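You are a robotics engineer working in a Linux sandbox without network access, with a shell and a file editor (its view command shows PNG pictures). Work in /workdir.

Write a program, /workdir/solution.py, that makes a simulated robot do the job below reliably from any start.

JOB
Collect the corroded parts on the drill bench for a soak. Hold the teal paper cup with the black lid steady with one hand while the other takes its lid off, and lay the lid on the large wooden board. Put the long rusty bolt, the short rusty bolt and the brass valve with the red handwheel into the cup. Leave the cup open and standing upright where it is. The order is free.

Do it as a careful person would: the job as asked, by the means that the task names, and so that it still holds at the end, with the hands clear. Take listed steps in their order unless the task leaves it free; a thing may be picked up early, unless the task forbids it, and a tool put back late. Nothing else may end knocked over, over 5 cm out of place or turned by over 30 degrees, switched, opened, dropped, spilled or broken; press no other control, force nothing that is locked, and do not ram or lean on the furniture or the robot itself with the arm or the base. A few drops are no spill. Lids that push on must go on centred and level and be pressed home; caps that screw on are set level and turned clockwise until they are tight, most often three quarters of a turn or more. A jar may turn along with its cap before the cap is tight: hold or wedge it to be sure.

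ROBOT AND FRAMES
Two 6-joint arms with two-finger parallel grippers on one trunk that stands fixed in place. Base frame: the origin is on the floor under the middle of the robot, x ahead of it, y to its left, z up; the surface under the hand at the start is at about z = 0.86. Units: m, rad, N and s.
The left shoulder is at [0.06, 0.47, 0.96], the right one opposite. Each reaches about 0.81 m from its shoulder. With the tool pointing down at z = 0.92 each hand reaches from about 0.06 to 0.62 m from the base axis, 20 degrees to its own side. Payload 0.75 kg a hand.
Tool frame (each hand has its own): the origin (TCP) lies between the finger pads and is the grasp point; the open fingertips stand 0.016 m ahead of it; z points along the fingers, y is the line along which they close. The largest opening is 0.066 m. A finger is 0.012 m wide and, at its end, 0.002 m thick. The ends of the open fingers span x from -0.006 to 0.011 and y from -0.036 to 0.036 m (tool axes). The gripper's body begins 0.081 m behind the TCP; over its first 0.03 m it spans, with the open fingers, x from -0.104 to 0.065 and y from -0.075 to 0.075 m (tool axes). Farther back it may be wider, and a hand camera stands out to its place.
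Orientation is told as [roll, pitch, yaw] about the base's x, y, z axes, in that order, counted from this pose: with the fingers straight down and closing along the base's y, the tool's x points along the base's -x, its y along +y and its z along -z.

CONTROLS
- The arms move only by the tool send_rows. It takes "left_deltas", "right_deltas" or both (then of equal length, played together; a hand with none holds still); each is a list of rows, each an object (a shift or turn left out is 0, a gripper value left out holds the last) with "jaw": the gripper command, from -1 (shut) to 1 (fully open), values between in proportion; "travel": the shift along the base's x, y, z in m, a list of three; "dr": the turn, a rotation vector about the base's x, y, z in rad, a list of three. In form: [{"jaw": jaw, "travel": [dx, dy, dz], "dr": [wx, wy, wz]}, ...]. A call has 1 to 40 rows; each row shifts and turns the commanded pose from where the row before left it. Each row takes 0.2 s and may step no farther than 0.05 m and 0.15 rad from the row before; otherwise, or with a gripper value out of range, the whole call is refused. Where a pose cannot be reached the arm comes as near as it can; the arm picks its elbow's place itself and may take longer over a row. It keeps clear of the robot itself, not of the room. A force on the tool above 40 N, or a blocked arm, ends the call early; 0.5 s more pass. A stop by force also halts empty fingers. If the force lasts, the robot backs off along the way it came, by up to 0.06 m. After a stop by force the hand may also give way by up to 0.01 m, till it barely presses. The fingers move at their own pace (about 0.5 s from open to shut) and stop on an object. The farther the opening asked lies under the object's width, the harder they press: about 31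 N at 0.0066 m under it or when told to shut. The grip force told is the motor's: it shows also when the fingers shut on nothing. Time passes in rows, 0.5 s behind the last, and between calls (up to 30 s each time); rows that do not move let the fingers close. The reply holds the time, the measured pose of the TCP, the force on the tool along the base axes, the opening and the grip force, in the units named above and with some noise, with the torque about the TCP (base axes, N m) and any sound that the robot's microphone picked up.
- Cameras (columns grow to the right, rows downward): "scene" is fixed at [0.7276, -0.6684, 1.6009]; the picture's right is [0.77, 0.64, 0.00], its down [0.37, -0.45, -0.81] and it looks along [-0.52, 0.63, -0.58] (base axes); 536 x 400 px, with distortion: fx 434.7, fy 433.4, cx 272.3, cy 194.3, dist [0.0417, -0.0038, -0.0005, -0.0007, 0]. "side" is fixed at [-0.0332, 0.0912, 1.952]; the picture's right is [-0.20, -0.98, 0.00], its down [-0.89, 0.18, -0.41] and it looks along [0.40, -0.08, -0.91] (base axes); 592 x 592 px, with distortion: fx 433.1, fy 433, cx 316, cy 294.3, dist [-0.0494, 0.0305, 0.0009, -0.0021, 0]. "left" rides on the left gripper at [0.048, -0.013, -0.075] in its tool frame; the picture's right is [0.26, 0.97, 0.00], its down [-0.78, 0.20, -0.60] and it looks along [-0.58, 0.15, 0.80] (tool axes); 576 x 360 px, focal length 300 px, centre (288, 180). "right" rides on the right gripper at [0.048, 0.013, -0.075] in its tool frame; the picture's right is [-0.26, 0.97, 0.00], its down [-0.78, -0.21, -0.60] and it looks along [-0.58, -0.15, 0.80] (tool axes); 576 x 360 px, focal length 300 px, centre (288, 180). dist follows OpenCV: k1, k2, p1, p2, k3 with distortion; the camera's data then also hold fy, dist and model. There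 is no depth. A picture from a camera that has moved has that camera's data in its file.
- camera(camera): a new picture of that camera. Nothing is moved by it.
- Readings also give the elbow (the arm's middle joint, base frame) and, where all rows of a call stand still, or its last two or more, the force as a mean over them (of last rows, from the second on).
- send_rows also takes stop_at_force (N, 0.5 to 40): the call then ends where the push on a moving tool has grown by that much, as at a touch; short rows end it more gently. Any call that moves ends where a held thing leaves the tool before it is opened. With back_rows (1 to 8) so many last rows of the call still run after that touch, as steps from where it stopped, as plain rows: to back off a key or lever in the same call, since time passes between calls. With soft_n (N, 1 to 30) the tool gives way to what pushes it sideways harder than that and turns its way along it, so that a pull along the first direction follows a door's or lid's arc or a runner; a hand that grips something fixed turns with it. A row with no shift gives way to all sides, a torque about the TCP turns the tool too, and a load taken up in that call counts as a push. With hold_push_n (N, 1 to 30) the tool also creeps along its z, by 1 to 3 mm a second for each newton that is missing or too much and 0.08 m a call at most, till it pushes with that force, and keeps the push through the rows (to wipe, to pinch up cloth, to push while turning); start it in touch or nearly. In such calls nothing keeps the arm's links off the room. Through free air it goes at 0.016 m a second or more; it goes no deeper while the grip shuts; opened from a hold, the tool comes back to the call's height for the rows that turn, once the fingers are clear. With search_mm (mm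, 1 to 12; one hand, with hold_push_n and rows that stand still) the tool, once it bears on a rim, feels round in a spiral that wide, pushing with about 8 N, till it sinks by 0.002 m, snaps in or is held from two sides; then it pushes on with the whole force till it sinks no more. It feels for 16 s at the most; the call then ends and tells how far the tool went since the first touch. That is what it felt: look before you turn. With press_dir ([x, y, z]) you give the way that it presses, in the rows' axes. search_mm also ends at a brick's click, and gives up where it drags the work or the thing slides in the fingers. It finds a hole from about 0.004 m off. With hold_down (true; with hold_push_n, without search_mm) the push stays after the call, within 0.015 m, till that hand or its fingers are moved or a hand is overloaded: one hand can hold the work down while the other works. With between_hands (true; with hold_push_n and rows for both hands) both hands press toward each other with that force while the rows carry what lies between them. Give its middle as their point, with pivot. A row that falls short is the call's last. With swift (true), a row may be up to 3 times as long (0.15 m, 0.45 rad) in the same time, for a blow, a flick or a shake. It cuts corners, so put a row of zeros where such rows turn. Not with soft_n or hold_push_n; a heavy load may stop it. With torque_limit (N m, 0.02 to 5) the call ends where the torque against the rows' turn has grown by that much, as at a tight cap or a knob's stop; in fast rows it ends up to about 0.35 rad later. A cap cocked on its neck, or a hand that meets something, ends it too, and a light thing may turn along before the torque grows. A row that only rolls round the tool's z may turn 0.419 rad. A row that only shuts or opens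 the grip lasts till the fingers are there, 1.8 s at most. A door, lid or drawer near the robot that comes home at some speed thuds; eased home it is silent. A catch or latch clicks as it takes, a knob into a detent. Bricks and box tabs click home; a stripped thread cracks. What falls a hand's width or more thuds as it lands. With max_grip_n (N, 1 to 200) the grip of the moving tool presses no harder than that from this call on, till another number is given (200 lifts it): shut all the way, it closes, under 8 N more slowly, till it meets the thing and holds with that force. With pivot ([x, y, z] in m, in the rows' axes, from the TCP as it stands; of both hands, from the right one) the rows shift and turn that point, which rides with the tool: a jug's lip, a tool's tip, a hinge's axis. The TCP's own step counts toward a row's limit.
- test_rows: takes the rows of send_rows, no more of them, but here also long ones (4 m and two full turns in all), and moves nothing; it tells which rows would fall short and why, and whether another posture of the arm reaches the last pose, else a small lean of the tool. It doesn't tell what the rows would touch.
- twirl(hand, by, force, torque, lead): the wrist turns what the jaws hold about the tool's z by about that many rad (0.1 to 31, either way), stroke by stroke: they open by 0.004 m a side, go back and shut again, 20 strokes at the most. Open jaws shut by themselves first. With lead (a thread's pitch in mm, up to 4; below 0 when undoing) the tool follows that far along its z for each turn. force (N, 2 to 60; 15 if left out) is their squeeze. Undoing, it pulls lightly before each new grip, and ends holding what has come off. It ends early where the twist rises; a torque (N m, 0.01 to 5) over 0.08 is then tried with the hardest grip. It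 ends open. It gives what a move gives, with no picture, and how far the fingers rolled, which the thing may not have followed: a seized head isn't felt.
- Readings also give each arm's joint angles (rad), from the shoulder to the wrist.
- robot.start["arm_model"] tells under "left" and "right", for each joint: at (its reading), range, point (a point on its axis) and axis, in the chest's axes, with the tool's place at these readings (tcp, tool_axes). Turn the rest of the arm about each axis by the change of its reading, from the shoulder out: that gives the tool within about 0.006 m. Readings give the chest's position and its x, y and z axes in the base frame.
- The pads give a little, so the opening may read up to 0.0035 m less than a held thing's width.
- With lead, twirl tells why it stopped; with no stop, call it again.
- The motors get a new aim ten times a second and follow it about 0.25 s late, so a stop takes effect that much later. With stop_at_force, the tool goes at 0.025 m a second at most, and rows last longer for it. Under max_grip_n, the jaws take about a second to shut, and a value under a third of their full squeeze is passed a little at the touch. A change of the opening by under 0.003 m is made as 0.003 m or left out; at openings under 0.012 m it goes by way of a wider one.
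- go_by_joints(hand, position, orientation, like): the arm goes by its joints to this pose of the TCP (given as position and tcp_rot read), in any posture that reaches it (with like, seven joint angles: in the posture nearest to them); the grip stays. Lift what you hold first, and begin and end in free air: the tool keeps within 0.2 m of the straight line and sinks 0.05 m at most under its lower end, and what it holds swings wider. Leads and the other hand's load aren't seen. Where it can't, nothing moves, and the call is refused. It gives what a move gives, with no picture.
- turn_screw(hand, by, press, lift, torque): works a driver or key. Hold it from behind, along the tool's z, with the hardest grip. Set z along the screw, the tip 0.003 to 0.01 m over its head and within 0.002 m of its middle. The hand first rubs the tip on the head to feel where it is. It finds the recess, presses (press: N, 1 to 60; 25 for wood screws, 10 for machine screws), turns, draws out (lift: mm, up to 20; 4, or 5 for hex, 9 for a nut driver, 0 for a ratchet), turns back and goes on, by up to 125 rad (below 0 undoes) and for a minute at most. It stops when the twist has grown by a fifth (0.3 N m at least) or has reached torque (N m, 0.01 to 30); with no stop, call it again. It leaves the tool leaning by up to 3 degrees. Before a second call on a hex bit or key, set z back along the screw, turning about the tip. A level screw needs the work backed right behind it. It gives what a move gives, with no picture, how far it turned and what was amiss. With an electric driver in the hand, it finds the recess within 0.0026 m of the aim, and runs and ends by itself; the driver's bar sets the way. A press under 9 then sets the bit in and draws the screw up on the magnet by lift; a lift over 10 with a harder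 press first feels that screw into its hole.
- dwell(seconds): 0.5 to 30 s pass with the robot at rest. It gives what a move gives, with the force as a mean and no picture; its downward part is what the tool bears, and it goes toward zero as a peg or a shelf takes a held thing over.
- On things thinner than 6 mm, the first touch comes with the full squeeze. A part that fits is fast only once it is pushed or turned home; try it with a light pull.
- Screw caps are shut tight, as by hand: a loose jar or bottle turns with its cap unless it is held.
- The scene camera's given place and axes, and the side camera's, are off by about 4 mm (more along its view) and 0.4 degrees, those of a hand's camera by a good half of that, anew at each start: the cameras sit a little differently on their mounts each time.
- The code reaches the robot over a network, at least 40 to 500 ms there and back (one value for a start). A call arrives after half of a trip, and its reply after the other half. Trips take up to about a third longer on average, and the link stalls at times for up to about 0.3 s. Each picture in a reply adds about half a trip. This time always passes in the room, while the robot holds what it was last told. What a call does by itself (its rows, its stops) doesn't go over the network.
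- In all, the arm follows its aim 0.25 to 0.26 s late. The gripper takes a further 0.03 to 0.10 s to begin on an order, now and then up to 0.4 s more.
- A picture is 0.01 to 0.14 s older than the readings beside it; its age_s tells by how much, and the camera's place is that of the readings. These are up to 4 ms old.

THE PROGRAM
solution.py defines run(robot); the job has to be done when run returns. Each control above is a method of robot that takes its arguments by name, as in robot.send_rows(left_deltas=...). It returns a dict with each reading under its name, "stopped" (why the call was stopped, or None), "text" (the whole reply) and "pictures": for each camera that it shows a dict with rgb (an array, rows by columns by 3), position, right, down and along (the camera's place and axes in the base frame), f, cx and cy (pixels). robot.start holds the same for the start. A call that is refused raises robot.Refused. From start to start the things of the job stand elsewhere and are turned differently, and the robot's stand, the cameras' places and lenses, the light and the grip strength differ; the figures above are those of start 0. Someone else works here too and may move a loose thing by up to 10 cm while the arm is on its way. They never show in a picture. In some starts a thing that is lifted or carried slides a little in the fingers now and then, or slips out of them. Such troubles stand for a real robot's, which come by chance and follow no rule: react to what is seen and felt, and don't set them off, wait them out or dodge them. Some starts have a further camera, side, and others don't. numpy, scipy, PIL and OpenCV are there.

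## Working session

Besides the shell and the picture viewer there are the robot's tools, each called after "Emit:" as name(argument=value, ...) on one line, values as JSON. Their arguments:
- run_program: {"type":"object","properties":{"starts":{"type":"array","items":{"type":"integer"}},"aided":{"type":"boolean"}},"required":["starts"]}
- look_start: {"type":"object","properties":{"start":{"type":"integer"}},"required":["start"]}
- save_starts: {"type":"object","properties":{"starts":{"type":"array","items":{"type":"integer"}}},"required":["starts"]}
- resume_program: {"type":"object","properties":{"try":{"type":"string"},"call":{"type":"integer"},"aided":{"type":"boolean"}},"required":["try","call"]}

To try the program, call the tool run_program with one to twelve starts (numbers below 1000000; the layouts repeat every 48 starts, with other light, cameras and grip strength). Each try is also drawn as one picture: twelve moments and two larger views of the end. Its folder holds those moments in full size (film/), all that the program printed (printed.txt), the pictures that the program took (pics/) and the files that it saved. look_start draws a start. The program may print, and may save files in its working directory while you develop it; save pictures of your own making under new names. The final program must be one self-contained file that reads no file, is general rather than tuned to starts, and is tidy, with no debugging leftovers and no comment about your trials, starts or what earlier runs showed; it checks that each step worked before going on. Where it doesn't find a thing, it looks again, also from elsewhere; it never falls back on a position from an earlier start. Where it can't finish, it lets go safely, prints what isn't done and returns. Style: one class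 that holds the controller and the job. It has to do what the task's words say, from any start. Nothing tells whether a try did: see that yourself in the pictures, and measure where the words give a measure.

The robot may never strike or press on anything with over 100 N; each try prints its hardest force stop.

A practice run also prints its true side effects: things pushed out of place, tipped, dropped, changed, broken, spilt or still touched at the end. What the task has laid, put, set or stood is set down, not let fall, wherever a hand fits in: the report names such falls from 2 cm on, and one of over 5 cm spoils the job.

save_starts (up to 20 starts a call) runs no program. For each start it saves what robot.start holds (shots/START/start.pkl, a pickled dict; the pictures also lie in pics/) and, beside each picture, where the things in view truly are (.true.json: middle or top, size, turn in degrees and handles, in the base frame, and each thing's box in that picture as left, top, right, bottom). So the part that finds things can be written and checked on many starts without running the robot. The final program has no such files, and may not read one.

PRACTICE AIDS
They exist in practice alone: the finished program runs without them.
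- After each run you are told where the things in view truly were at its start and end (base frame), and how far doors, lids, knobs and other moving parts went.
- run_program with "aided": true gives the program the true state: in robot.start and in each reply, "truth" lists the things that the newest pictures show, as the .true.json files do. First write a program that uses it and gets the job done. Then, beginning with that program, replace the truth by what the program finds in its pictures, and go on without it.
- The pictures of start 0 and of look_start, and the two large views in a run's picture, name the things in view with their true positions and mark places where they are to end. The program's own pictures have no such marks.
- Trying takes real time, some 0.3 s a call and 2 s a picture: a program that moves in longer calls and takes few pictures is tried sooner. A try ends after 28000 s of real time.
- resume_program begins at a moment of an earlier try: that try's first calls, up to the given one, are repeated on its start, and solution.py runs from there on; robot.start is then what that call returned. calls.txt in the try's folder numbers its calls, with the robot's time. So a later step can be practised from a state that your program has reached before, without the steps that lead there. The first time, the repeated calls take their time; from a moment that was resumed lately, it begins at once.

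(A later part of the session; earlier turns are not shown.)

Emit:
run_program(starts=[226,227,228,229,230,231,232,233,234,235,236,1040], aided=true)

```text
start 226: the program ran to its end; ended at 506 s after 373 calls; force stops 0; side effects: none; picture: runs/074_start226/film.png
truly, at the start (base frame, m): paper coffee cup middle [0.353, 0.181, 0.941], turned 110.0 degrees; long rusty bolt middle [0.387, -0.06, 0.868], turned 29.0 degrees; short rusty bolt middle [0.306, -0.181, 0.868], turned 152.0 degrees; tarnished brass valve middle [0.347, -0.27, 0.888], turned -59.0 degrees; drill vise screw middle [0.403, 0.505, 1.07], turned to -0.0 degrees (shut 0.0, open 2520.0); drill vise jaw middle [0.48, 0.505, 1.069], slid to -0.0 (shut 0.0, open 0.028); drill press chuck middle [0.535, 0.505, 1.212], turned to 0.0 degrees (shut 0.0, open 360.0); drill press switch middle [0.47, 0.505, 1.331], turned to -0.0 degrees (shut 0.0, open 50.0); drill press table middle [0.54, 0.505, 1.041], slid to 0.06 (shut 0.0, open 0.08); drill press quill middle [0.535, 0.505, 1.303], slid to -0.0 (shut 0.0, open 0.07); cup lid middle [0.353, 0.181, 1.032], turned 110.0 degrees; drill press feed lever middle [0.57, 0.419, 1.33], turned to -0.0 degrees (shut 0.0, open 160.0); pine block middle [0.5, -0.409, 0.875], turned 0.0 degrees; table crank middle [0.67, 0.433, 1.068], turned to -0.0 degrees (shut -2160.0, open 720.0)
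truly, at the end (base frame, m): paper coffee cup middle [0.362, 0.186, 0.941], turned 111.0 degrees; short rusty bolt middle [0.366, 0.202, 0.905], turned 2.0 degrees; tarnished brass valve middle [0.364, 0.184, 0.909], turned -30.0 degrees; drill vise screw middle [0.403, 0.505, 1.07], turned to -0.0 degrees (shut 0.0, open 2520.0); drill press switch middle [0.47, 0.505, 1.331], turned to -0.0 degrees (shut 0.0, open 50.0); drill vise jaw middle [0.48, 0.505, 1.069], slid to -0.0 (shut 0.0, open 0.028); drill press chuck middle [0.535, 0.505, 1.212], turned to 0.0 degrees (shut 0.0, open 360.0); drill press quill middle [0.535, 0.505, 1.303], slid to -0.0 (shut 0.0, open 0.07); drill press table middle [0.54, 0.505, 1.041], slid to 0.06 (shut 0.0, open 0.08); drill press feed lever middle [0.57, 0.419, 1.33], turned to -0.0 degrees (shut 0.0, open 160.0); pine block middle [0.5, -0.409, 0.875], turned 0.0 degrees
truly, parts that move: drill vise screw turns from 0 (shut) to 2520 (open) degrees: -0 at the start, -0 to -0 on the way, -0 at the end; drill vise jaw slides from 0 (shut) to 28 (open) mm: -0 at the start, -0 to -0 on the way, -0 at the end; drill press chuck turns from 0 (shut) to 360 (open) degrees: 0 at the start, 0 to 0 on the way, 0 at the end; drill press switch turns from 0 (shut) to 50 (open) degrees: -0 at the start, -0 to -0 on the way, -0 at the end; drill press table slides from 0 (shut) to 80 (open) mm: 60 at the start, 60 to 60 on the way, 60 at the end; drill press quill slides from 0 (shut) to 70 (open) mm: -0 at the start, -0 to -0 on the way, -0 at the end; drill press feed lever turns from 0 (shut) to 160 (open) degrees: -0 at the start, -0 to -0 on the way, -0 at the end; table crank turns from -2160 (shut) to 720 (open) degrees: -0 at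 the start, -0 to -0 on the way, -0 at the end
The job is done.

start 227: the program ran to its end; ended at 419 s after 295 calls; force stops 0; side effects: none; picture: runs/074_start227/film.png
truly, at the start (base frame, m): paper coffee cup middle [0.389, 0.121, 0.941], turned 108.0 degrees; long rusty bolt middle [0.505, -0.006, 0.868], turned -33.0 degrees; short rusty bolt middle [0.402, -0.003, 0.868], turned 0.0 degrees; tarnished brass valve middle [0.388, -0.206, 0.888], turned 34.0 degrees; drill vise screw middle [0.453, 0.355, 1.07], turned to -0.0 degrees (shut 0.0, open 2520.0); drill vise jaw middle [0.53, 0.355, 1.069], slid to -0.0 (shut 0.0, open 0.028); drill press switch middle [0.52, 0.355, 1.331], turned to -0.0 degrees (shut 0.0, open 50.0); drill press chuck middle [0.585, 0.355, 1.212], turned to 0.0 degrees (shut 0.0, open 360.0); drill press table middle [0.59, 0.355, 1.041], slid to 0.06 (shut 0.0, open 0.08); drill press quill middle [0.585, 0.355, 1.303], slid to -0.0 (shut 0.0, open 0.07); cup lid middle [0.389, 0.121, 1.032], turned 108.0 degrees; pine block middle [0.55, -0.373, 0.875], turned 0.0 degrees; drill press feed lever middle [0.62, 0.269, 1.33], turned to -0.0 degrees (shut 0.0, open 160.0)
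truly, at the end (base frame, m): paper coffee cup middle [0.396, 0.116, 0.941], turned 107.0 degrees; long rusty bolt middle [0.405, 0.129, 0.92], turned 126.0 degrees; short rusty bolt middle [0.4, 0.095, 0.905], turned 165.0 degrees; tarnished brass valve middle [0.393, 0.116, 0.912], turned 171.0 degrees; drill vise screw middle [0.453, 0.355, 1.07], turned to -0.0 degrees (shut 0.0, open 2520.0); drill press switch middle [0.52, 0.355, 1.331], turned to -0.0 degrees (shut 0.0, open 50.0); drill vise jaw middle [0.53, 0.355, 1.069], slid to -0.0 (shut 0.0, open 0.028); drill press chuck middle [0.585, 0.355, 1.212], turned to 0.0 degrees (shut 0.0, open 360.0); drill press quill middle [0.585, 0.355, 1.303], slid to -0.0 (shut 0.0, open 0.07); drill press table middle [0.59, 0.355, 1.041], slid to 0.06 (shut 0.0, open 0.08)
truly, parts that move: drill vise screw turns from 0 (shut) to 2520 (open) degrees: -0 at the start, -0 to -0 on the way, -0 at the end; drill vise jaw slides from 0 (shut) to 28 (open) mm: -0 at the start, -0 to -0 on the way, -0 at the end; drill press switch turns from 0 (shut) to 50 (open) degrees: -0 at the start, -0 to -0 on the way, -0 at the end; drill press chuck turns from 0 (shut) to 360 (open) degrees: 0 at the start, 0 to 0 on the way, 0 at the end; drill press table slides from 0 (shut) to 80 (open) mm: 60 at the start, 60 to 60 on the way, 60 at the end; drill press quill slides from 0 (shut) to 70 (open) mm: -0 at the start, -0 to -0 on the way, -0 at the end; drill press feed lever turns from 0 (shut) to 160 (open) degrees: -0 at the start, -0 to -0 on the way, -0 at the end; table crank turns from -2160 (shut) to 720 (open) degrees: -0 at the start, -0 to -0 on the way, -0 at the end
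The job is done.

start 228: the program ran to its end; ended at 616 s after 437 calls; force stops 1, the hardest at 40 N; side effects: brass valve is still touched; picture: runs/074_start228/film.png
truly, at the start (base frame, m): paper coffee cup middle [0.438, 0.166, 0.941], turned 171.0 degrees; long rusty bolt middle [0.432, 0.028, 0.868], turned -62.0 degrees; short rusty bolt middle [0.398, -0.085, 0.868], turned -62.0 degrees; tarnished brass valve middle [0.458, -0.222, 0.888], turned 34.0 degrees; cup lid middle [0.438, 0.166, 1.032], turned 171.0 degrees; drill vise screw middle [0.503, 0.505, 1.07], turned to -0.0 degrees (shut 0.0, open 2520.0); drill press switch middle [0.57, 0.505, 1.331], turned to -0.0 degrees (shut 0.0, open 50.0); drill vise jaw middle [0.58, 0.505, 1.069], slid to -0.0 (shut 0.0, open 0.028)
truly, at the end (base frame, m): paper coffee cup middle [0.442, 0.162, 0.941], turned 170.0 degrees; long rusty bolt middle [0.432, 0.028, 0.868], turned -62.0 degrees; short rusty bolt middle [0.398, -0.085, 0.868], turned -62.0 degrees; tarnished brass valve middle [0.22, -0.482, 1.165], turned 178.0 degrees; drill vise screw middle [0.503, 0.505, 1.07], turned to -0.0 degrees (shut 0.0, open 2520.0); drill press switch middle [0.57, 0.505, 1.331], turned to -0.0 degrees (shut 0.0, open 50.0); drill vise jaw middle [0.58, 0.505, 1.069], slid to -0.0 (shut 0.0, open 0.028); drill press chuck middle [0.635, 0.505, 1.212], turned to 0.0 degrees (shut 0.0, open 360.0); drill press quill middle [0.635, 0.505, 1.303], slid to -0.0 (shut 0.0, open 0.07)
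truly, parts that move: drill vise screw turns from 0 (shut) to 2520 (open) degrees: -0 at the start, -0 to -0 on the way, -0 at the end; drill press switch turns from 0 (shut) to 50 (open) degrees: -0 at the start, -0 to -0 on the way, -0 at the end; drill vise jaw slides from 0 (shut) to 28 (open) mm: -0 at the start, -0 to -0 on the way, -0 at the end; drill press feed lever turns from 0 (shut) to 160 (open) degrees: -0 at the start, -0 to -0 on the way, -0 at the end; drill press chuck turns from 0 (shut) to 360 (open) degrees: 0 at the start, 0 to 0 on the way, 0 at the end; drill press quill slides from 0 (shut) to 70 (open) mm: -0 at the start, -0 to -0 on the way, -0 at the end; drill press table slides from 0 (shut) to 80 (open) mm: 60 at the start, 60 to 60 on the way, 60 at the end; table crank turns from -2160 (shut) to 720 (open) degrees: -0 at the start, -0 to -0 on the way, -0 at the end
Not done, or not seen to be: putting the valve into the cup; putting the long bolt into the cup; putting the short bolt into the cup; freeing the hands

start 229: the program ran to its end; ended at 780 s after 542 calls; force stops 0; side effects: none; picture: runs/074_start229/film.png
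truly, at the start (base frame, m): paper coffee cup middle [0.433, 0.378, 0.941], turned -97.0 degrees; long rusty bolt middle [0.32, 0.274, 0.868], turned 96.0 degrees; short rusty bolt middle [0.464, 0.155, 0.868], turned 19.0 degrees; tarnished brass valve middle [0.41, 0.034, 0.888], turned 48.0 degrees; cup lid middle [0.433, 0.378, 1.032], turned -97.0 degrees; drill vise screw middle [0.403, 0.555, 1.07], turned to -0.0 degrees (shut 0.0, open 2520.0); drill press switch middle [0.47, 0.555, 1.331], turned to -0.0 degrees (shut 0.0, open 50.0); drill vise jaw middle [0.48, 0.555, 1.069], slid to -0.0 (shut 0.0, open 0.028); drill press chuck middle [0.535, 0.555, 1.212], turned to 0.0 degrees (shut 0.0, open 360.0); drill press feed lever middle [0.57, 0.469, 1.33], turned to -0.0 degrees (shut 0.0, open 160.0); drill press quill middle [0.535, 0.555, 1.303], slid to -0.0 (shut 0.0, open 0.07); drill press table middle [0.54, 0.555, 1.041], slid to 0.06 (shut 0.0, open 0.08)
truly, at the end (base frame, m): paper coffee cup middle [0.438, 0.377, 0.941], turned -94.0 degrees; long rusty bolt middle [0.447, 0.362, 0.92], turned -50.0 degrees; short rusty bolt middle [0.421, 0.38, 0.905], turned 2.0 degrees; tarnished brass valve middle [0.44, 0.38, 0.91], turned 48.0 degrees; drill vise screw middle [0.403, 0.555, 1.07], turned to -0.0 degrees (shut 0.0, open 2520.0); drill press switch middle [0.47, 0.555, 1.331], turned to -0.0 degrees (shut 0.0, open 50.0); drill vise jaw middle [0.48, 0.555, 1.069], slid to -0.0 (shut 0.0, open 0.028); drill press chuck middle [0.535, 0.555, 1.212], turned to 0.0 degrees (shut 0.0, open 360.0); drill press quill middle [0.535, 0.555, 1.303], slid to -0.0 (shut 0.0, open 0.07); drill press table middle [0.54, 0.555, 1.041], slid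 to 0.06 (shut 0.0, open 0.08); drill press feed lever middle [0.57, 0.469, 1.33], turned to -0.0 degrees (shut 0.0, open 160.0)
truly, parts that move: drill vise screw turns from 0 (shut) to 2520 (open) degrees: -0 at the start, -0 to -0 on the way, -0 at the end; drill press switch turns from 0 (shut) to 50 (open) degrees: -0 at the start, -0 to -0 on the way, -0 at the end; drill vise jaw slides from 0 (shut) to 28 (open) mm: -0 at the start, -0 to -0 on the way, -0 at the end; drill press chuck turns from 0 (shut) to 360 (open) degrees: 0 at the start, 0 to 0 on the way, 0 at the end; drill press feed lever turns from 0 (shut) to 160 (open) degrees: -0 at the start, -0 to -0 on the way, -0 at the end; drill press quill slides from 0 (shut) to 70 (open) mm: -0 at the start, -0 to -0 on the way, -0 at the end; drill press table slides from 0 (shut) to 80 (open) mm: 60 at the start, 60 to 60 on the way, 60 at the end; table crank turns from -2160 (shut) to 720 (open) degrees: -0 at the start, -0 to -0 on the way, -0 at the end
The job is done.

start 230: the program ran to its end; ended at 422 s after 258 calls; force stops 1, the hardest at 40 N; side effects: none; picture: runs/074_start230/film.png
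truly, at the start (base frame, m): paper coffee cup middle [0.296, 0.085, 0.941], turned -160.0 degrees; long rusty bolt middle [0.289, -0.073, 0.868], turned 154.0 degrees; short rusty bolt middle [0.405, -0.149, 0.868], turned -123.0 degrees; tarnished brass valve middle [0.564, -0.204, 0.888], turned 31.0 degrees; drill vise screw middle [0.403, 0.505, 1.07], turned to -0.0 degrees (shut 0.0, open 2520.0); drill vise jaw middle [0.48, 0.505, 1.069], slid to -0.0 (shut 0.0, open 0.028); drill press chuck middle [0.535, 0.505, 1.212], turned to 0.0 degrees (shut 0.0, open 360.0); drill press switch middle [0.47, 0.505, 1.331], turned to -0.0 degrees (shut 0.0, open 50.0); drill press table middle [0.54, 0.505, 1.041], slid to 0.06 (shut 0.0, open 0.08); drill press quill middle [0.535, 0.505, 1.303], slid to -0.0 (shut 0.0, open 0.07); drill press feed lever middle [0.57, 0.419, 1.33], turned to -0.0 degrees (shut 0.0, open 160.0); cup lid middle [0.296, 0.085, 1.032], turned -160.0 degrees; table crank middle [0.67, 0.433, 1.068], turned to -0.0 degrees (shut -2160.0, open 720.0); pine block middle [0.545, -0.35, 0.875], turned 0.0 degrees
truly, at the end (base frame, m): paper coffee cup middle [0.299, 0.082, 0.941], turned -158.0 degrees; long rusty bolt middle [0.297, 0.1, 0.92], turned -168.0 degrees; short rusty bolt middle [0.313, 0.076, 0.905], turned -168.0 degrees; tarnished brass valve middle [0.296, 0.081, 0.91], turned 35.0 degrees; drill vise screw middle [0.403, 0.505, 1.07], turned to -0.0 degrees (shut 0.0, open 2520.0); drill press switch middle [0.47, 0.505, 1.331], turned to -0.0 degrees (shut 0.0, open 50.0); drill vise jaw middle [0.48, 0.505, 1.069], slid to -0.0 (shut 0.0, open 0.028); drill press chuck middle [0.535, 0.505, 1.212], turned to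 0.0 degrees (shut 0.0, open 360.0); drill press quill middle [0.535, 0.505, 1.303], slid to -0.0 (shut 0.0, open 0.07); drill press table middle [0.54, 0.505, 1.041], slid to 0.06 (shut 0.0, open 0.08); drill press feed lever middle [0.57, 0.419, 1.33], turned to -0.0 degrees (shut 0.0, open 160.0)
truly, parts that move: drill vise screw turns from 0 (shut) to 2520 (open) degrees: -0 at the start, -0 to -0 on the way, -0 at the end; drill vise jaw slides from 0 (shut) to 28 (open) mm: -0 at the start, -0 to -0 on the way, -0 at the end; drill press chuck turns from 0 (shut) to 360 (open) degrees: 0 at the start, 0 to 0 on the way, 0 at the end; drill press switch turns from 0 (shut) to 50 (open) degrees: -0 at the start, -0 to -0 on the way, -0 at the end; drill press table slides from 0 (shut) to 80 (open) mm: 60 at the start, 60 to 60 on the way, 60 at the end; drill press quill slides from 0 (shut) to 70 (open) mm: -0 at the start, -0 to -0 on the way, -0 at the end; drill press feed lever turns from 0 (shut) to 160 (open) degrees: -0 at the start, -0 to -0 on the way, -0 at the end; table crank turns from -2160 (shut) to 720 (open) degrees: -0 at the start, -0 to -0 on the way, -0 at the end
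The job is done.

start 231: the program ran to its end; ended at 671 s after 420 calls; force stops 0; side effects: none; picture: runs/074_start231/film.png
truly, at the start (base frame, m): paper coffee cup middle [0.438, 0.352, 0.941], turned -137.0 degrees; long rusty bolt middle [0.46, 0.087, 0.868], turned 32.0 degrees; short rusty bolt middle [0.347, 0.004, 0.868], turned -102.0 degrees; tarnished brass valve middle [0.417, -0.181, 0.888], turned 85.0 degrees; cup lid middle [0.438, 0.352, 1.032], turned -137.0 degrees; drill vise screw middle [0.453, 0.505, 1.07], turned to -0.0 degrees (shut 0.0, open 2520.0); drill press switch middle [0.52, 0.505, 1.331], turned to -0.0 degrees (shut 0.0, open 50.0); drill vise jaw middle [0.53, 0.505, 1.069], slid to -0.0 (shut 0.0, open 0.028); drill press chuck middle [0.585, 0.505, 1.212], turned to 0.0 degrees (shut 0.0, open 360.0); drill press quill middle [0.585, 0.505, 1.303], slid to -0.0 (shut 0.0, open 0.07); drill press feed lever middle [0.62, 0.419, 1.33], turned to -0.0 degrees (shut 0.0, open 160.0); drill press table middle [0.59, 0.505, 1.041], slid to 0.06 (shut 0.0, open 0.08)
truly, at the end (base frame, m): paper coffee cup middle [0.45, 0.346, 0.941], turned -140.0 degrees; long rusty bolt middle [0.454, 0.367, 0.92], turned -37.0 degrees; short rusty bolt middle [0.45, 0.331, 0.905], turned -146.0 degrees; tarnished brass valve middle [0.447, 0.346, 0.91], turned -178.0 degrees; drill vise screw middle [0.453, 0.505, 1.07], turned to -0.0 degrees (shut 0.0, open 2520.0); drill press switch middle [0.52, 0.505, 1.331], turned to -0.0 degrees (shut 0.0, open 50.0); drill vise jaw middle [0.53, 0.505, 1.069], slid to -0.0 (shut 0.0, open 0.028); drill press chuck middle [0.585, 0.505, 1.212], turned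 to 0.0 degrees (shut 0.0, open 360.0); drill press quill middle [0.585, 0.505, 1.303], slid to -0.0 (shut 0.0, open 0.07); drill press table middle [0.59, 0.505, 1.041], slid to 0.06 (shut 0.0, open 0.08); drill press feed lever middle [0.62, 0.419, 1.33], turned to -0.0 degrees (shut 0.0, open 160.0)
truly, parts that move: drill vise screw turns from 0 (shut) to 2520 (open) degrees: -0 at the start, -0 to -0 on the way, -0 at the end; drill press switch turns from 0 (shut) to 50 (open) degrees: -0 at the start, -0 to -0 on the way, -0 at the end; drill vise jaw slides from 0 (shut) to 28 (open) mm: -0 at the start, -0 to -0 on the way, -0 at the end; drill press chuck turns from 0 (shut) to 360 (open) degrees: 0 at the start, 0 to 0 on the way, 0 at the end; drill press quill slides from 0 (shut) to 70 (open) mm: -0 at the start, -0 to -0 on the way, -0 at the end; drill press feed lever turns from 0 (shut) to 160 (open) degrees: -0 at the start, -0 to -0 on the way, -0 at the end; drill press table slides from 0 (shut) to 80 (open) mm: 60 at the start, 60 to 60 on the way, 60 at the end; table crank turns from -2160 (shut) to 720 (open) degrees: -0 at the start, -0 to -0 on the way, -0 at the end
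The job is done.

start 232: the program ran to its end; ended at 511 s after 300 calls; force stops 0; side effects: none; picture: runs/074_start232/film.png
truly, at the start (base frame, m): paper coffee cup middle [0.419, 0.065, 0.941], turned -58.0 degrees; long rusty bolt middle [0.397, -0.105, 0.868], turned -142.0 degrees; short rusty bolt middle [0.5, -0.224, 0.868], turned -161.0 degrees; tarnished brass valve middle [0.353, -0.293, 0.888], turned -142.0 degrees; drill vise screw middle [0.453, 0.505, 1.07], turned to -0.0 degrees (shut 0.0, open 2520.0); drill vise jaw middle [0.53, 0.505, 1.069], slid to -0.0 (shut 0.0, open 0.028); drill press table middle [0.59, 0.505, 1.041], slid to 0.06 (shut 0.0, open 0.08); cup lid middle [0.419, 0.065, 1.032], turned -58.0 degrees; drill press feed lever middle [0.62, 0.419, 1.33], turned to -0.0 degrees (shut 0.0, open 160.0); table crank middle [0.72, 0.433, 1.068], turned to -0.0 degrees (shut -2160.0, open 720.0)
truly, at the end (base frame, m): paper coffee cup middle [0.423, 0.066, 0.941], turned -59.0 degrees; long rusty bolt middle [0.432, 0.077, 0.92], turned 71.0 degrees; short rusty bolt middle [0.42, 0.051, 0.905], turned 178.0 degrees; tarnished brass valve middle [0.42, 0.067, 0.912], turned -21.0 degrees; drill press table middle [0.59, 0.505, 1.041], slid to 0.06 (shut 0.0, open 0.08); drill press feed lever middle [0.62, 0.419, 1.33], turned to -0.0 degrees (shut 0.0, open 160.0)
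truly, parts that move: drill vise screw turns from 0 (shut) to 2520 (open) degrees: -0 at the start, -0 to -0 on the way, -0 at the end; drill vise jaw slides from 0 (shut) to 28 (open) mm: -0 at the start, -0 to -0 on the way, -0 at the end; drill press table slides from 0 (shut) to 80 (open) mm: 60 at the start, 60 to 60 on the way, 60 at the end; drill press feed lever turns from 0 (shut) to 160 (open) degrees: -0 at the start, -0 to -0 on the way, -0 at the end; table crank turns from -2160 (shut) to 720 (open) degrees: -0 at the start, -0 to -0 on the way, -0 at the end; belt cover turns from 0 (shut) to 100 (open) degrees: -0 at the start, -0 to -0 on the way, -0 at the end; drill press chuck turns from 0 (shut) to 360 (open) degrees: 0 at the start, 0 to 0 on the way, 0 at the end; drill press quill slides from 0 (shut) to 70 (open) mm: -0 at the start, -0 to -0 on the way, -0 at the end
The job is done.

start 233: the program ran to its end; ended at 492 s after 342 calls; force stops 0; side effects: none; picture: runs/074_start233/film.png
truly, at the start (base frame, m): paper coffee cup middle [0.381, 0.168, 0.941], turned 83.0 degrees; long rusty bolt middle [0.502, -0.093, 0.868], turned 82.0 degrees; short rusty bolt middle [0.32, -0.13, 0.868], turned 44.0 degrees; tarnished brass valve middle [0.402, -0.335, 0.888], turned -97.0 degrees; drill vise screw middle [0.403, 0.305, 1.07], turned to -0.0 degrees (shut 0.0, open 2520.0); drill vise jaw middle [0.48, 0.305, 1.069], slid to -0.0 (shut 0.0, open 0.028); drill press chuck middle [0.535, 0.305, 1.212], turned to 0.0 degrees (shut 0.0, open 360.0); drill press switch middle [0.47, 0.305, 1.331], turned to -0.0 degrees (shut 0.0, open 50.0); drill press table middle [0.54, 0.305, 1.041], slid to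 0.06 (shut 0.0, open 0.08); cup lid middle [0.381, 0.168, 1.032], turned 83.0 degrees; pine block middle [0.5, -0.372, 0.875], turned 0.0 degrees; drill press feed lever middle [0.57, 0.219, 1.33], turned to -0.0 degrees (shut 0.0, open 160.0); table crank middle [0.67, 0.233, 1.068], turned to -0.0 degrees (shut -2160.0, open 720.0)
truly, at the end (base frame, m): paper coffee cup middle [0.382, 0.169, 0.941], turned 79.0 degrees; long rusty bolt middle [0.388, 0.182, 0.92], turned -96.0 degrees; short rusty bolt middle [0.387, 0.152, 0.905], turned 108.0 degrees; tarnished brass valve middle [0.379, 0.169, 0.912], turned 169.0 degrees; drill vise screw middle [0.403, 0.305, 1.07], turned to -0.0 degrees (shut 0.0, open 2520.0); drill press switch middle [0.47, 0.305, 1.331], turned to -0.0 degrees (shut 0.0, open 50.0); drill vise jaw middle [0.48, 0.305, 1.069], slid to -0.0 (shut 0.0, open 0.028); drill press chuck middle [0.535, 0.305, 1.212], turned to 0.0 degrees (shut 0.0, open 360.0); drill press table middle [0.54, 0.305, 1.041], slid to 0.06 (shut 0.0, open 0.08); pine block middle [0.504, -0.372, 0.875], turned 0.0 degrees
truly, parts that move: drill vise screw turns from 0 (shut) to 2520 (open) degrees: -0 at the start, -0 to -0 on the way, -0 at the end; drill vise jaw slides from 0 (shut) to 28 (open) mm: -0 at the start, -0 to -0 on the way, -0 at the end; drill press chuck turns from 0 (shut) to 360 (open) degrees: 0 at the start, 0 to 0 on the way, 0 at the end; drill press switch turns from 0 (shut) to 50 (open) degrees: -0 at the start, -0 to -0 on the way, -0 at the end; drill press table slides from 0 (shut) to 80 (open) mm: 60 at the start, 60 to 60 on the way, 60 at the end; drill press feed lever turns from 0 (shut) to 160 (open) degrees: -0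 at the start, -0 to -0 on the way, -0 at the end; table crank turns from -2160 (shut) to 720 (open) degrees: -0 at the start, -0 to -0 on the way, -0 at the end; belt cover turns from 0 (shut) to 100 (open) degrees: -0 at the start, -0 to -0 on the way, -0 at the end
The job is done.

start 234: the program ran to its end; ended at 432 s after 294 calls; force stops 0; side effects: none; picture: runs/074_start234/film.png
truly, at the start (base frame, m): paper coffee cup middle [0.357, 0.129, 0.941], turned -51.0 degrees; long rusty bolt middle [0.338, -0.207, 0.868], turned 5.0 degrees; short rusty bolt middle [0.498, -0.244, 0.868], turned 99.0 degrees; tarnished brass valve middle [0.262, -0.293, 0.888], turned -86.0 degrees; drill vise screw middle [0.403, 0.505, 1.07], turned to -0.0 degrees (shut 0.0, open 2520.0); drill vise jaw middle [0.48, 0.505, 1.069], slid to -0.0 (shut 0.0, open 0.028); drill press chuck middle [0.535, 0.505, 1.212], turned to 0.0 degrees (shut 0.0, open 360.0); drill press table middle [0.54, 0.505, 1.041], slid to 0.06 (shut 0.0, open 0.08); drill press feed lever middle [0.57, 0.419, 1.33], turned to -0.0 degrees (shut 0.0, open 160.0); cup lid middle [0.357, 0.129, 1.032], turned -51.0 degrees; table crank middle [0.67, 0.433, 1.068], turned to -0.0 degrees (shut -2160.0, open 720.0)
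truly, at the end (base frame, m): paper coffee cup middle [0.358, 0.131, 0.941], turned -51.0 degrees; long rusty bolt middle [0.346, 0.121, 0.92], turned -43.0 degrees; short rusty bolt middle [0.356, 0.148, 0.905], turned -49.0 degrees; tarnished brass valve middle [0.361, 0.131, 0.912], turned -12.0 degrees; drill vise screw middle [0.403, 0.505, 1.07], turned to -0.0 degrees (shut 0.0, open 2520.0); drill vise jaw middle [0.48, 0.505, 1.069], slid to -0.0 (shut 0.0, open 0.028); drill press chuck middle [0.535, 0.505, 1.212], turned to 0.0 degrees (shut 0.0, open 360.0); drill press table middle [0.54, 0.505, 1.041], slid to 0.06 (shut 0.0, open 0.08); drill press feed lever middle [0.57, 0.419, 1.33], turned to -0.0 degrees (shut 0.0, open 160.0); pine block middle [0.5, -0.466, 0.875], turned 0.0 degrees
truly, parts that move: drill vise screw turns from 0 (shut) to 2520 (open) degrees: -0 at the start, -0 to -0 on the way, -0 at the end; drill vise jaw slides from 0 (shut) to 28 (open) mm: -0 at the start, -0 to -0 on the way, -0 at the end; drill press chuck turns from 0 (shut) to 360 (open) degrees: 0 at the start, 0 to 0 on the way, 0 at the end; drill press table slides from 0 (shut) to 80 (open) mm: 60 at the start, 60 to 60 on the way, 60 at the end; drill press feed lever turns from 0 (shut) to 160 (open) degrees: -0 at the start, -0 to -0 on the way, -0 at the end; table crank turns from -2160 (shut) to 720 (open) degrees: -0 at the start, -0 to -0 on the way, -0 at the end
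The job is done.

start 235: the program ran to its end; ended at 446 s after 292 calls; force stops 0; side effects: none; picture: runs/074_start235/film.png
truly, at the start (base frame, m): paper coffee cup middle [0.386, 0.099, 0.941], turned -115.0 degrees; long rusty bolt middle [0.376, -0.064, 0.868], turned -72.0 degrees; short rusty bolt middle [0.492, -0.183, 0.868], turned -36.0 degrees; tarnished brass valve middle [0.446, -0.372, 0.888], turned 43.0 degrees; drill vise screw middle [0.453, 0.505, 1.07], turned to -0.0 degrees (shut 0.0, open 2520.0); drill vise jaw middle [0.53, 0.505, 1.069], slid to -0.0 (shut 0.0, open 0.028); drill press switch middle [0.52, 0.505, 1.331], turned to -0.0 degrees (shut 0.0, open 50.0); drill press chuck middle [0.585, 0.505, 1.212], turned to 0.0 degrees (shut 0.0, open 360.0); drill press table middle [0.59, 0.505, 1.041], slid to 0.06 (shut 0.0, open 0.08); drill press quill middle [0.585, 0.505, 1.303], slid to -0.0 (shut 0.0, open 0.07); cup lid middle [0.386, 0.099, 1.032], turned -115.0 degrees; drill press feed lever middle [0.62, 0.419, 1.33], turned to -0.0 degrees (shut 0.0, open 160.0); table crank middle [0.72, 0.433, 1.068], turned to -0.0 degrees (shut -2160.0, open 720.0)
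truly, at the end (base frame, m): paper coffee cup middle [0.39, 0.096, 0.941], turned -115.0 degrees; long rusty bolt middle [0.404, 0.102, 0.92], turned 173.0 degrees; short rusty bolt middle [0.379, 0.084, 0.906], turned 176.0 degrees; tarnished brass valve middle [0.387, 0.098, 0.911], turned 155.0 degrees; drill vise screw middle [0.453, 0.505, 1.07], turned to -0.0 degrees (shut 0.0, open 2520.0); drill press switch middle [0.52, 0.505, 1.331], turned to -0.0 degrees (shut 0.0, open 50.0); drill vise jaw middle [0.53, 0.505, 1.069], slid to -0.0 (shut 0.0, open 0.028); drill press chuck middle [0.585, 0.505, 1.212], turned to 0.0 degrees (shut 0.0, open 360.0); drill press quill middle [0.585, 0.505, 1.303], slid to -0.0 (shut 0.0, open 0.07); drill press table middle [0.59, 0.505, 1.041], slid to 0.06 (shut 0.0, open 0.08); drill press feed lever middle [0.62, 0.419, 1.33], turned to -0.0 degrees (shut 0.0, open 160.0)
truly, parts that move: drill vise screw turns from 0 (shut) to 2520 (open) degrees: -0 at the start, -0 to -0 on the way, -0 at the end; drill vise jaw slides from 0 (shut) to 28 (open) mm: -0 at the start, -0 to -0 on the way, -0 at the end; drill press switch turns from 0 (shut) to 50 (open) degrees: -0 at the start, -0 to -0 on the way, -0 at the end; drill press chuck turns from 0 (shut) to 360 (open) degrees: 0 at the start, 0 to 0 on the way, 0 at the end; drill press table slides from 0 (shut) to 80 (open) mm: 60 at the start, 60 to 60 on the way, 60 at the end; drill press quill slides from 0 (shut) to 70 (open) mm: -0 at the start, -0 to -0 on the way, -0 at the end; drill press feed lever turns from 0 (shut) to 160 (open) degrees: -0 at the start, -0 to -0 on the way, -0 at the end; table crank turns from -2160 (shut) to 720 (open) degrees: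 -0 at the start, -0 to -0 on the way, -0 at the end
The job is done.

start 236: the program ran to its end; ended at 534 s after 368 calls; force stops 0; side effects: none; picture: runs/074_start236/film.png
truly, at the start (base frame, m): paper coffee cup middle [0.394, 0.248, 0.941], turned 157.0 degrees; long rusty bolt middle [0.354, 0.123, 0.868], turned 130.0 degrees; short rusty bolt middle [0.393, -0.089, 0.868], turned -95.0 degrees; tarnished brass valve middle [0.393, -0.246, 0.888], turned -138.0 degrees; cup lid middle [0.394, 0.248, 1.032], turned 157.0 degrees; drill vise screw middle [0.403, 0.405, 1.07], turned to -0.0 degrees (shut 0.0, open 2520.0); drill press switch middle [0.47, 0.405, 1.331], turned to -0.0 degrees (shut 0.0, open 50.0); drill vise jaw middle [0.48, 0.405, 1.069], slid to -0.0 (shut 0.0, open 0.028); drill press chuck middle [0.535, 0.405, 1.212], turned to 0.0 degrees (shut 0.0, open 360.0); drill press quill middle [0.535, 0.405, 1.303], slid to -0.0 (shut 0.0, open 0.07); drill press feed lever middle [0.57, 0.319, 1.33], turned to -0.0 degrees (shut 0.0, open 160.0); drill press table middle [0.54, 0.405, 1.041], slid to 0.06 (shut 0.0, open 0.08); pine block middle [0.5, -0.313, 0.875], turned 0.0 degrees; table crank middle [0.67, 0.333, 1.068], turned to -0.0 degrees (shut -2160.0, open 720.0)
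truly, at the end (base frame, m): paper coffee cup middle [0.394, 0.248, 0.941], turned 160.0 degrees; long rusty bolt middle [0.397, 0.262, 0.92], turned -67.0 degrees; short rusty bolt middle [0.4, 0.232, 0.905], turned 155.0 degrees; tarnished brass valve middle [0.391, 0.248, 0.911], turned -7.0 degrees; drill vise screw middle [0.403, 0.405, 1.07], turned to -0.0 degrees (shut 0.0, open 2520.0); drill press switch middle [0.47, 0.405, 1.331], turned to -0.0 degrees (shut 0.0, open 50.0); drill vise jaw middle [0.48, 0.405, 1.069], slid to -0.0 (shut 0.0, open 0.028); drill press chuck middle [0.535, 0.405, 1.212], turned to 0.0 degrees (shut 0.0, open 360.0); drill press quill middle [0.535, 0.405, 1.303], slid to -0.0 (shut 0.0, open 0.07); drill press table middle [0.54, 0.405, 1.041], slid to 0.06 (shut 0.0, open 0.08); drill press feed lever middle [0.57, 0.319, 1.33], turned to -0.0 degrees (shut 0.0, open 160.0)
truly, parts that move: drill vise screw turns from 0 (shut) to 2520 (open) degrees: -0 at the start, -0 to -0 on the way, -0 at the end; drill press switch turns from 0 (shut) to 50 (open) degrees: -0 at the start, -0 to -0 on the way, -0 at the end; drill vise jaw slides from 0 (shut) to 28 (open) mm: -0 at the start, -0 to -0 on the way, -0 at the end; drill press chuck turns from 0 (shut) to 360 (open) degrees: 0 at the start, 0 to 0 on the way, 0 at the end; drill press quill slides from 0 (shut) to 70 (open) mm: -0 at the start, -0 to -0 on the way, -0 at the end; drill press feed lever turns from 0 (shut) to 160 (open) degrees: -0 at the start, -0 to -0 on the way, -0 at the end; drill press table slides from 0 (shut) to 80 (open) mm: 60 at the start, 60 to 60 on the way, 60 at the end; table crank turns from -2160 (shut) to 720 (open) degrees: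 -0 at the start, -0 to -0 on the way, -0 at the end
The job is done.

start 1040: the program ran to its end; ended at 613 s after 361 calls; force stops 0; side effects: none; picture: runs/074_start1040/film.png
truly, at the start (base frame, m): paper coffee cup middle [0.431, 0.272, 0.941], turned -120.0 degrees; long rusty bolt middle [0.302, 0.163, 0.868], turned -167.0 degrees; short rusty bolt middle [0.3, 0.075, 0.868], turned -175.0 degrees; tarnished brass valve middle [0.35, -0.172, 0.888], turned 68.0 degrees; cup lid middle [0.431, 0.272, 1.032], turned -120.0 degrees; drill vise screw middle [0.403, 0.505, 1.07], turned to -0.0 degrees (shut 0.0, open 2520.0); drill press switch middle [0.47, 0.505, 1.331], turned to -0.0 degrees (shut 0.0, open 50.0); drill vise jaw middle [0.48, 0.505, 1.069], slid to -0.0 (shut 0.0, open 0.028); drill press chuck middle [0.535, 0.505, 1.212], turned to 0.0 degrees (shut 0.0, open 360.0); drill press quill middle [0.535, 0.505, 1.303], slid to -0.0 (shut 0.0, open 0.07); drill press feed lever middle [0.57, 0.419, 1.33], turned to -0.0 degrees (shut 0.0, open 160.0); drill press table middle [0.54, 0.505, 1.041], slid to 0.06 (shut 0.0, open 0.08); table crank middle [0.67, 0.433, 1.068], turned to -0.0 degrees (shut -2160.0, open 720.0); pine block middle [0.5, -0.185, 0.875], turned 0.0 degrees
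truly, at the end (base frame, m): paper coffee cup middle [0.434, 0.271, 0.941], turned -117.0 degrees; long rusty bolt middle [0.449, 0.265, 0.92], turned 125.0 degrees; short rusty bolt middle [0.42, 0.265, 0.905], turned 127.0 degrees; tarnished brass valve middle [0.434, 0.274, 0.91], turned -78.0 degrees; drill vise screw middle [0.403, 0.505, 1.07], turned to -0.0 degrees (shut 0.0, open 2520.0); drill press switch middle [0.47, 0.505, 1.331], turned to -0.0 degrees (shut 0.0, open 50.0); drill vise jaw middle [0.48, 0.505, 1.069], slid to -0.0 (shut 0.0, open 0.028); drill press chuck middle [0.535, 0.505, 1.212], turned to 0.0 degrees (shut 0.0, open 360.0); drill press quill middle [0.535, 0.505, 1.303], slid to -0.0 (shut 0.0, open 0.07); drill press table middle [0.54, 0.505, 1.041], slid to 0.06 (shut 0.0, open 0.08); drill press feed lever middle [0.57, 0.419, 1.33], turned to -0.0 degrees (shut 0.0, open 160.0)
truly, parts that move: drill vise screw turns from 0 (shut) to 2520 (open) degrees: -0 at the start, -0 to -0 on the way, -0 at the end; drill press switch turns from 0 (shut) to 50 (open) degrees: -0 at the start, -0 to -0 on the way, -0 at the end; drill vise jaw slides from 0 (shut) to 28 (open) mm: -0 at the start, -0 to -0 on the way, -0 at the end; drill press chuck turns from 0 (shut) to 360 (open) degrees: 0 at the start, 0 to 0 on the way, 0 at the end; drill press quill slides from 0 (shut) to 70 (open) mm: -0 at the start, -0 to -0 on the way, -0 at the end; drill press feed lever turns from 0 (shut) to 160 (open) degrees: -0 at the start, -0 to -0 on the way, -0 at the end; drill press table slides from 0 (shut) to 80 (open) mm: 60 at the start, 60 to 60 on the way, 60 at the end; table crank turns from -2160 (shut) to 720 (open) degrees: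 -0 at the start, -0 to -0 on the way, -0 at the end
The job is done.
```

```bash
cd /workdir; sed -n '/EASE16/,$p' runs/074_start228/log.txt | grep -v notice | sed -E 's/  +/ /g; s/cup\[[^ ]* //' | cut -c1-190 | head -70
```

```text
183 258 EASE16 r [407,-299,972] F [ 4. 0. -8.] op 0.0274 15.9 valve[408,-301,929]y-126t105
184 260 EASED r [406,-299,972] F [ 4. 2. -9.] op 0.0274 26.6 valve[408,-300,930]y-127t105
187 265 inhand valve go_by_joints [4,-9,42] op 0.0274 26.5 dip 7 xup 0.99 t 144
194 271 SLID valve 95 dip 64.0 q [56. 52. 19.] F 13.0
194 271 <put_in_cup({end=3.14 roll=0.00 tilt=0.25 lean=0.00},0.2) False from 184 valve[429,187,1095]y70t146
195 273 NOTE go_by_joints stopped (right hand): the force on the tool passed [] [419,140,1119] [ 55. 34. 57. 52. 19. 125.] [-4.5, -4.6, -8.3]
201 280 hover valve 2 dip 63.0 q [132. 109. -40.] F 15.0
202 284 letgo r [405,-283,931] F [ 1. -1. 7.] op 0.0274 26.7 valve[430,-293,903]y-2t69
203 285 opened r [404,-283,929] F [1. 5. 3.] op 0.0659 0.1 valve[487,-262,881]y-154t60
205 289 <free_from_part() True from 194 valve[487,-262,881]y-154t60
211 295 <look_at([485,-280]) view from 207 
211 295 <survey(['valve'],[412,-272]) True from 205 
224 314 inhand valve send_rows [-21,-10,8] op 0.0314 26.8 dip 76 xup -0.24 t 60
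225 315 closed r [463,-262,883] F [-2. -1. -0.] op 0.0314 27.2 valve[488,-261,881]y-152t60
226 317 inhand valve send_rows [-18,-12,21] op 0.0311 27.1 dip 76 xup -0.23 t 69
227 319 inhand valve send_rows [-6,-13,34] op 0.0274 27.4 dip 76 xup -0.24 t 90
227 319 <pick(right,valve) {end=3.14 roll=0.00 tilt=0.25 lean=0.00} from 211 valve[480,-263,937]y-155t90
230 324 inhand valve go_by_joints [-15,-15,33] op 0.0274 26.8 dip 15 xup 0.97 t 91
235 328 SLID valve 47 dip 69.0 q [60. 59. 20.] F 11.0
235 328 <put_in_cup({end=3.14 roll=0.00 tilt=0.25 lean=0.00},0.4) False from 227 valve[428,161,1077]y-111t91
242 337 SLID valve 23 dip 85.0 q [129. -80. 39.] F 5.0
246 344 SLID valve 22 dip 70.0 q [127. -75. 39.] F 10.0
250 350 SLID valve 21 dip 85.0 q [129. -79. 39.] F 4.0
254 356 SLID valve 21 dip 70.0 q [127. -76. 39.] F 8.0
258 362 SLID valve 21 dip 87.0 q [129. -79. 39.] F 5.0
262 368 SLID valve 22 dip 70.0 q [127. -75. 39.] F 10.0
262 368 <free_from_part() False from 235 valve[436,-239,951]y180t90
262 368 <collect(valve) False from 146 valve[436,-239,951]y180t90
266 374 SLID valve 22 dip 85.0 q [129. -79. 39.] F 5.0
270 380 SLID valve 21 dip 70.0 q [127. -76. 39.] F 9.0
274 386 SLID valve 22 dip 87.0 q [129. -78. 39.] F 4.0
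278 393 SLID valve 22 dip 70.0 q [127. -76. 39.] F 7.0
282 399 SLID valve 22 dip 87.0 q [129. -79. 39.] F 4.0
286 405 SLID valve 22 dip 69.0 q [127. -76. 39.] F 10.0
286 405 <free_from_part() False from 262 valve[436,-238,953]y-179t89
290 411 SLID valve 22 dip 88.0 q [129. -79. 39.] F 4.0
293 414 SLID valve 8 dip 77.0 q [127. -75. 39.] F 12.0
297 420 SLID valve 29 dip 70.0 q [128. -77. 39.] F 4.0
301 426 SLID valve 25 dip 84.0 q [129. -79. 39.] F 7.0
305 433 SLID valve 24 dip 70.0 q [128. -76. 39.] F 3.0
309 439 SLID valve 22 dip 87.0 q [129. -79. 39.] F 4.0
309 439 <free_from_part() False from 286 valve[444,-269,953]y179t89
313 445 SLID valve 22 dip 70.0 q [127. -76. 39.] F 10.0
315 450 inhand valve go_by_joints [-7,-17,30] op 0.0274 27.0 dip 35 xup -0.82 t 89
317 451 SLID valve 22 dip 88.0 q [129. -79. 39.] F 3.0
320 454 SLID valve 8 dip 77.0 q [127. -74. 39.] F 12.0
322 459 inhand valve go_by_joints [-15,-12,30] op 0.0274 27.6 dip 35 xup 0.82 t 90
324 460 SLID valve 29 dip 70.0 q [128. -77. 39.] F 4.0
327 467 inhand valve dwell [-7,-17,30] op 0.0274 26.9 dip 35 xup -0.82 t 89
328 467 SLID valve 20 dip 88.0 q [129. -78. 39.] F 3.0
331 469 SLID valve 8 dip 78.0 q [127. -74. 39.] F 12.0
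331 469 <free_from_part() False from 309 valve[450,-269,967]y179t89
333 474 inhand valve go_by_joints [-15,-12,30] op 0.0274 26.8 dip 35 xup 0.82 t 90
335 476 SLID valve 28 dip 70.0 q [129. -78. 39.] F 13.0
339 482 SLID valve 20 dip 88.0 q [129. -79. 39.] F 4.0
340 483 inhand valve go_by_joints [-7,-17,30] op 0.0274 27.1 dip 35 xup -0.82 t 89
342 484 SLID valve 8 dip 80.0 q [127. -74. 39.] F 11.0
344 490 inhand valve go_by_joints [-15,-12,31] op 0.0274 26.6 dip 35 xup 0.82 t 90
346 491 SLID valve 27 dip 70.0 q [129. -77. 39.] F 3.0
348 496 inhand valve go_by_joints [-6,-17,31] op 0.0274 27.3 dip 35 xup -0.82 t 89
350 497 SLID valve 23 dip 87.0 q [129. -78. 39.] F 3.0
353 500 SLID valve 8 dip 77.0 q [126. -74. 39.] F 12.0
353 500 <free_from_part() False from 331 valve[452,-269,969]y179t89
355 505 inhand valve go_by_joints [-14,-12,31] op 0.0274 26.8 dip 35 xup 0.82 t 90
357 506 SLID valve 29 dip 70.0 q [129. -78. 39.] F 4.0
361 512 inhand valve camera [-6,-17,30] op 0.0274 26.1 dip 35 xup -0.82 t 90
361 512 SLID valve 23 dip 84.0 q [129. -79. 38.] F 7.0
363 518 inhand valve go_by_joints [-15,-12,30] op 0.0274 27.1 dip 35 xup 0.82 t 90
365 519 SLID valve 23 dip 70.0 q [128. -77. 39.] F 4.0
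367 524 inhand valve go_by_joints [-6,-17,30] op 0.0274 27.1 dip 35 xup -0.82 t 89
```

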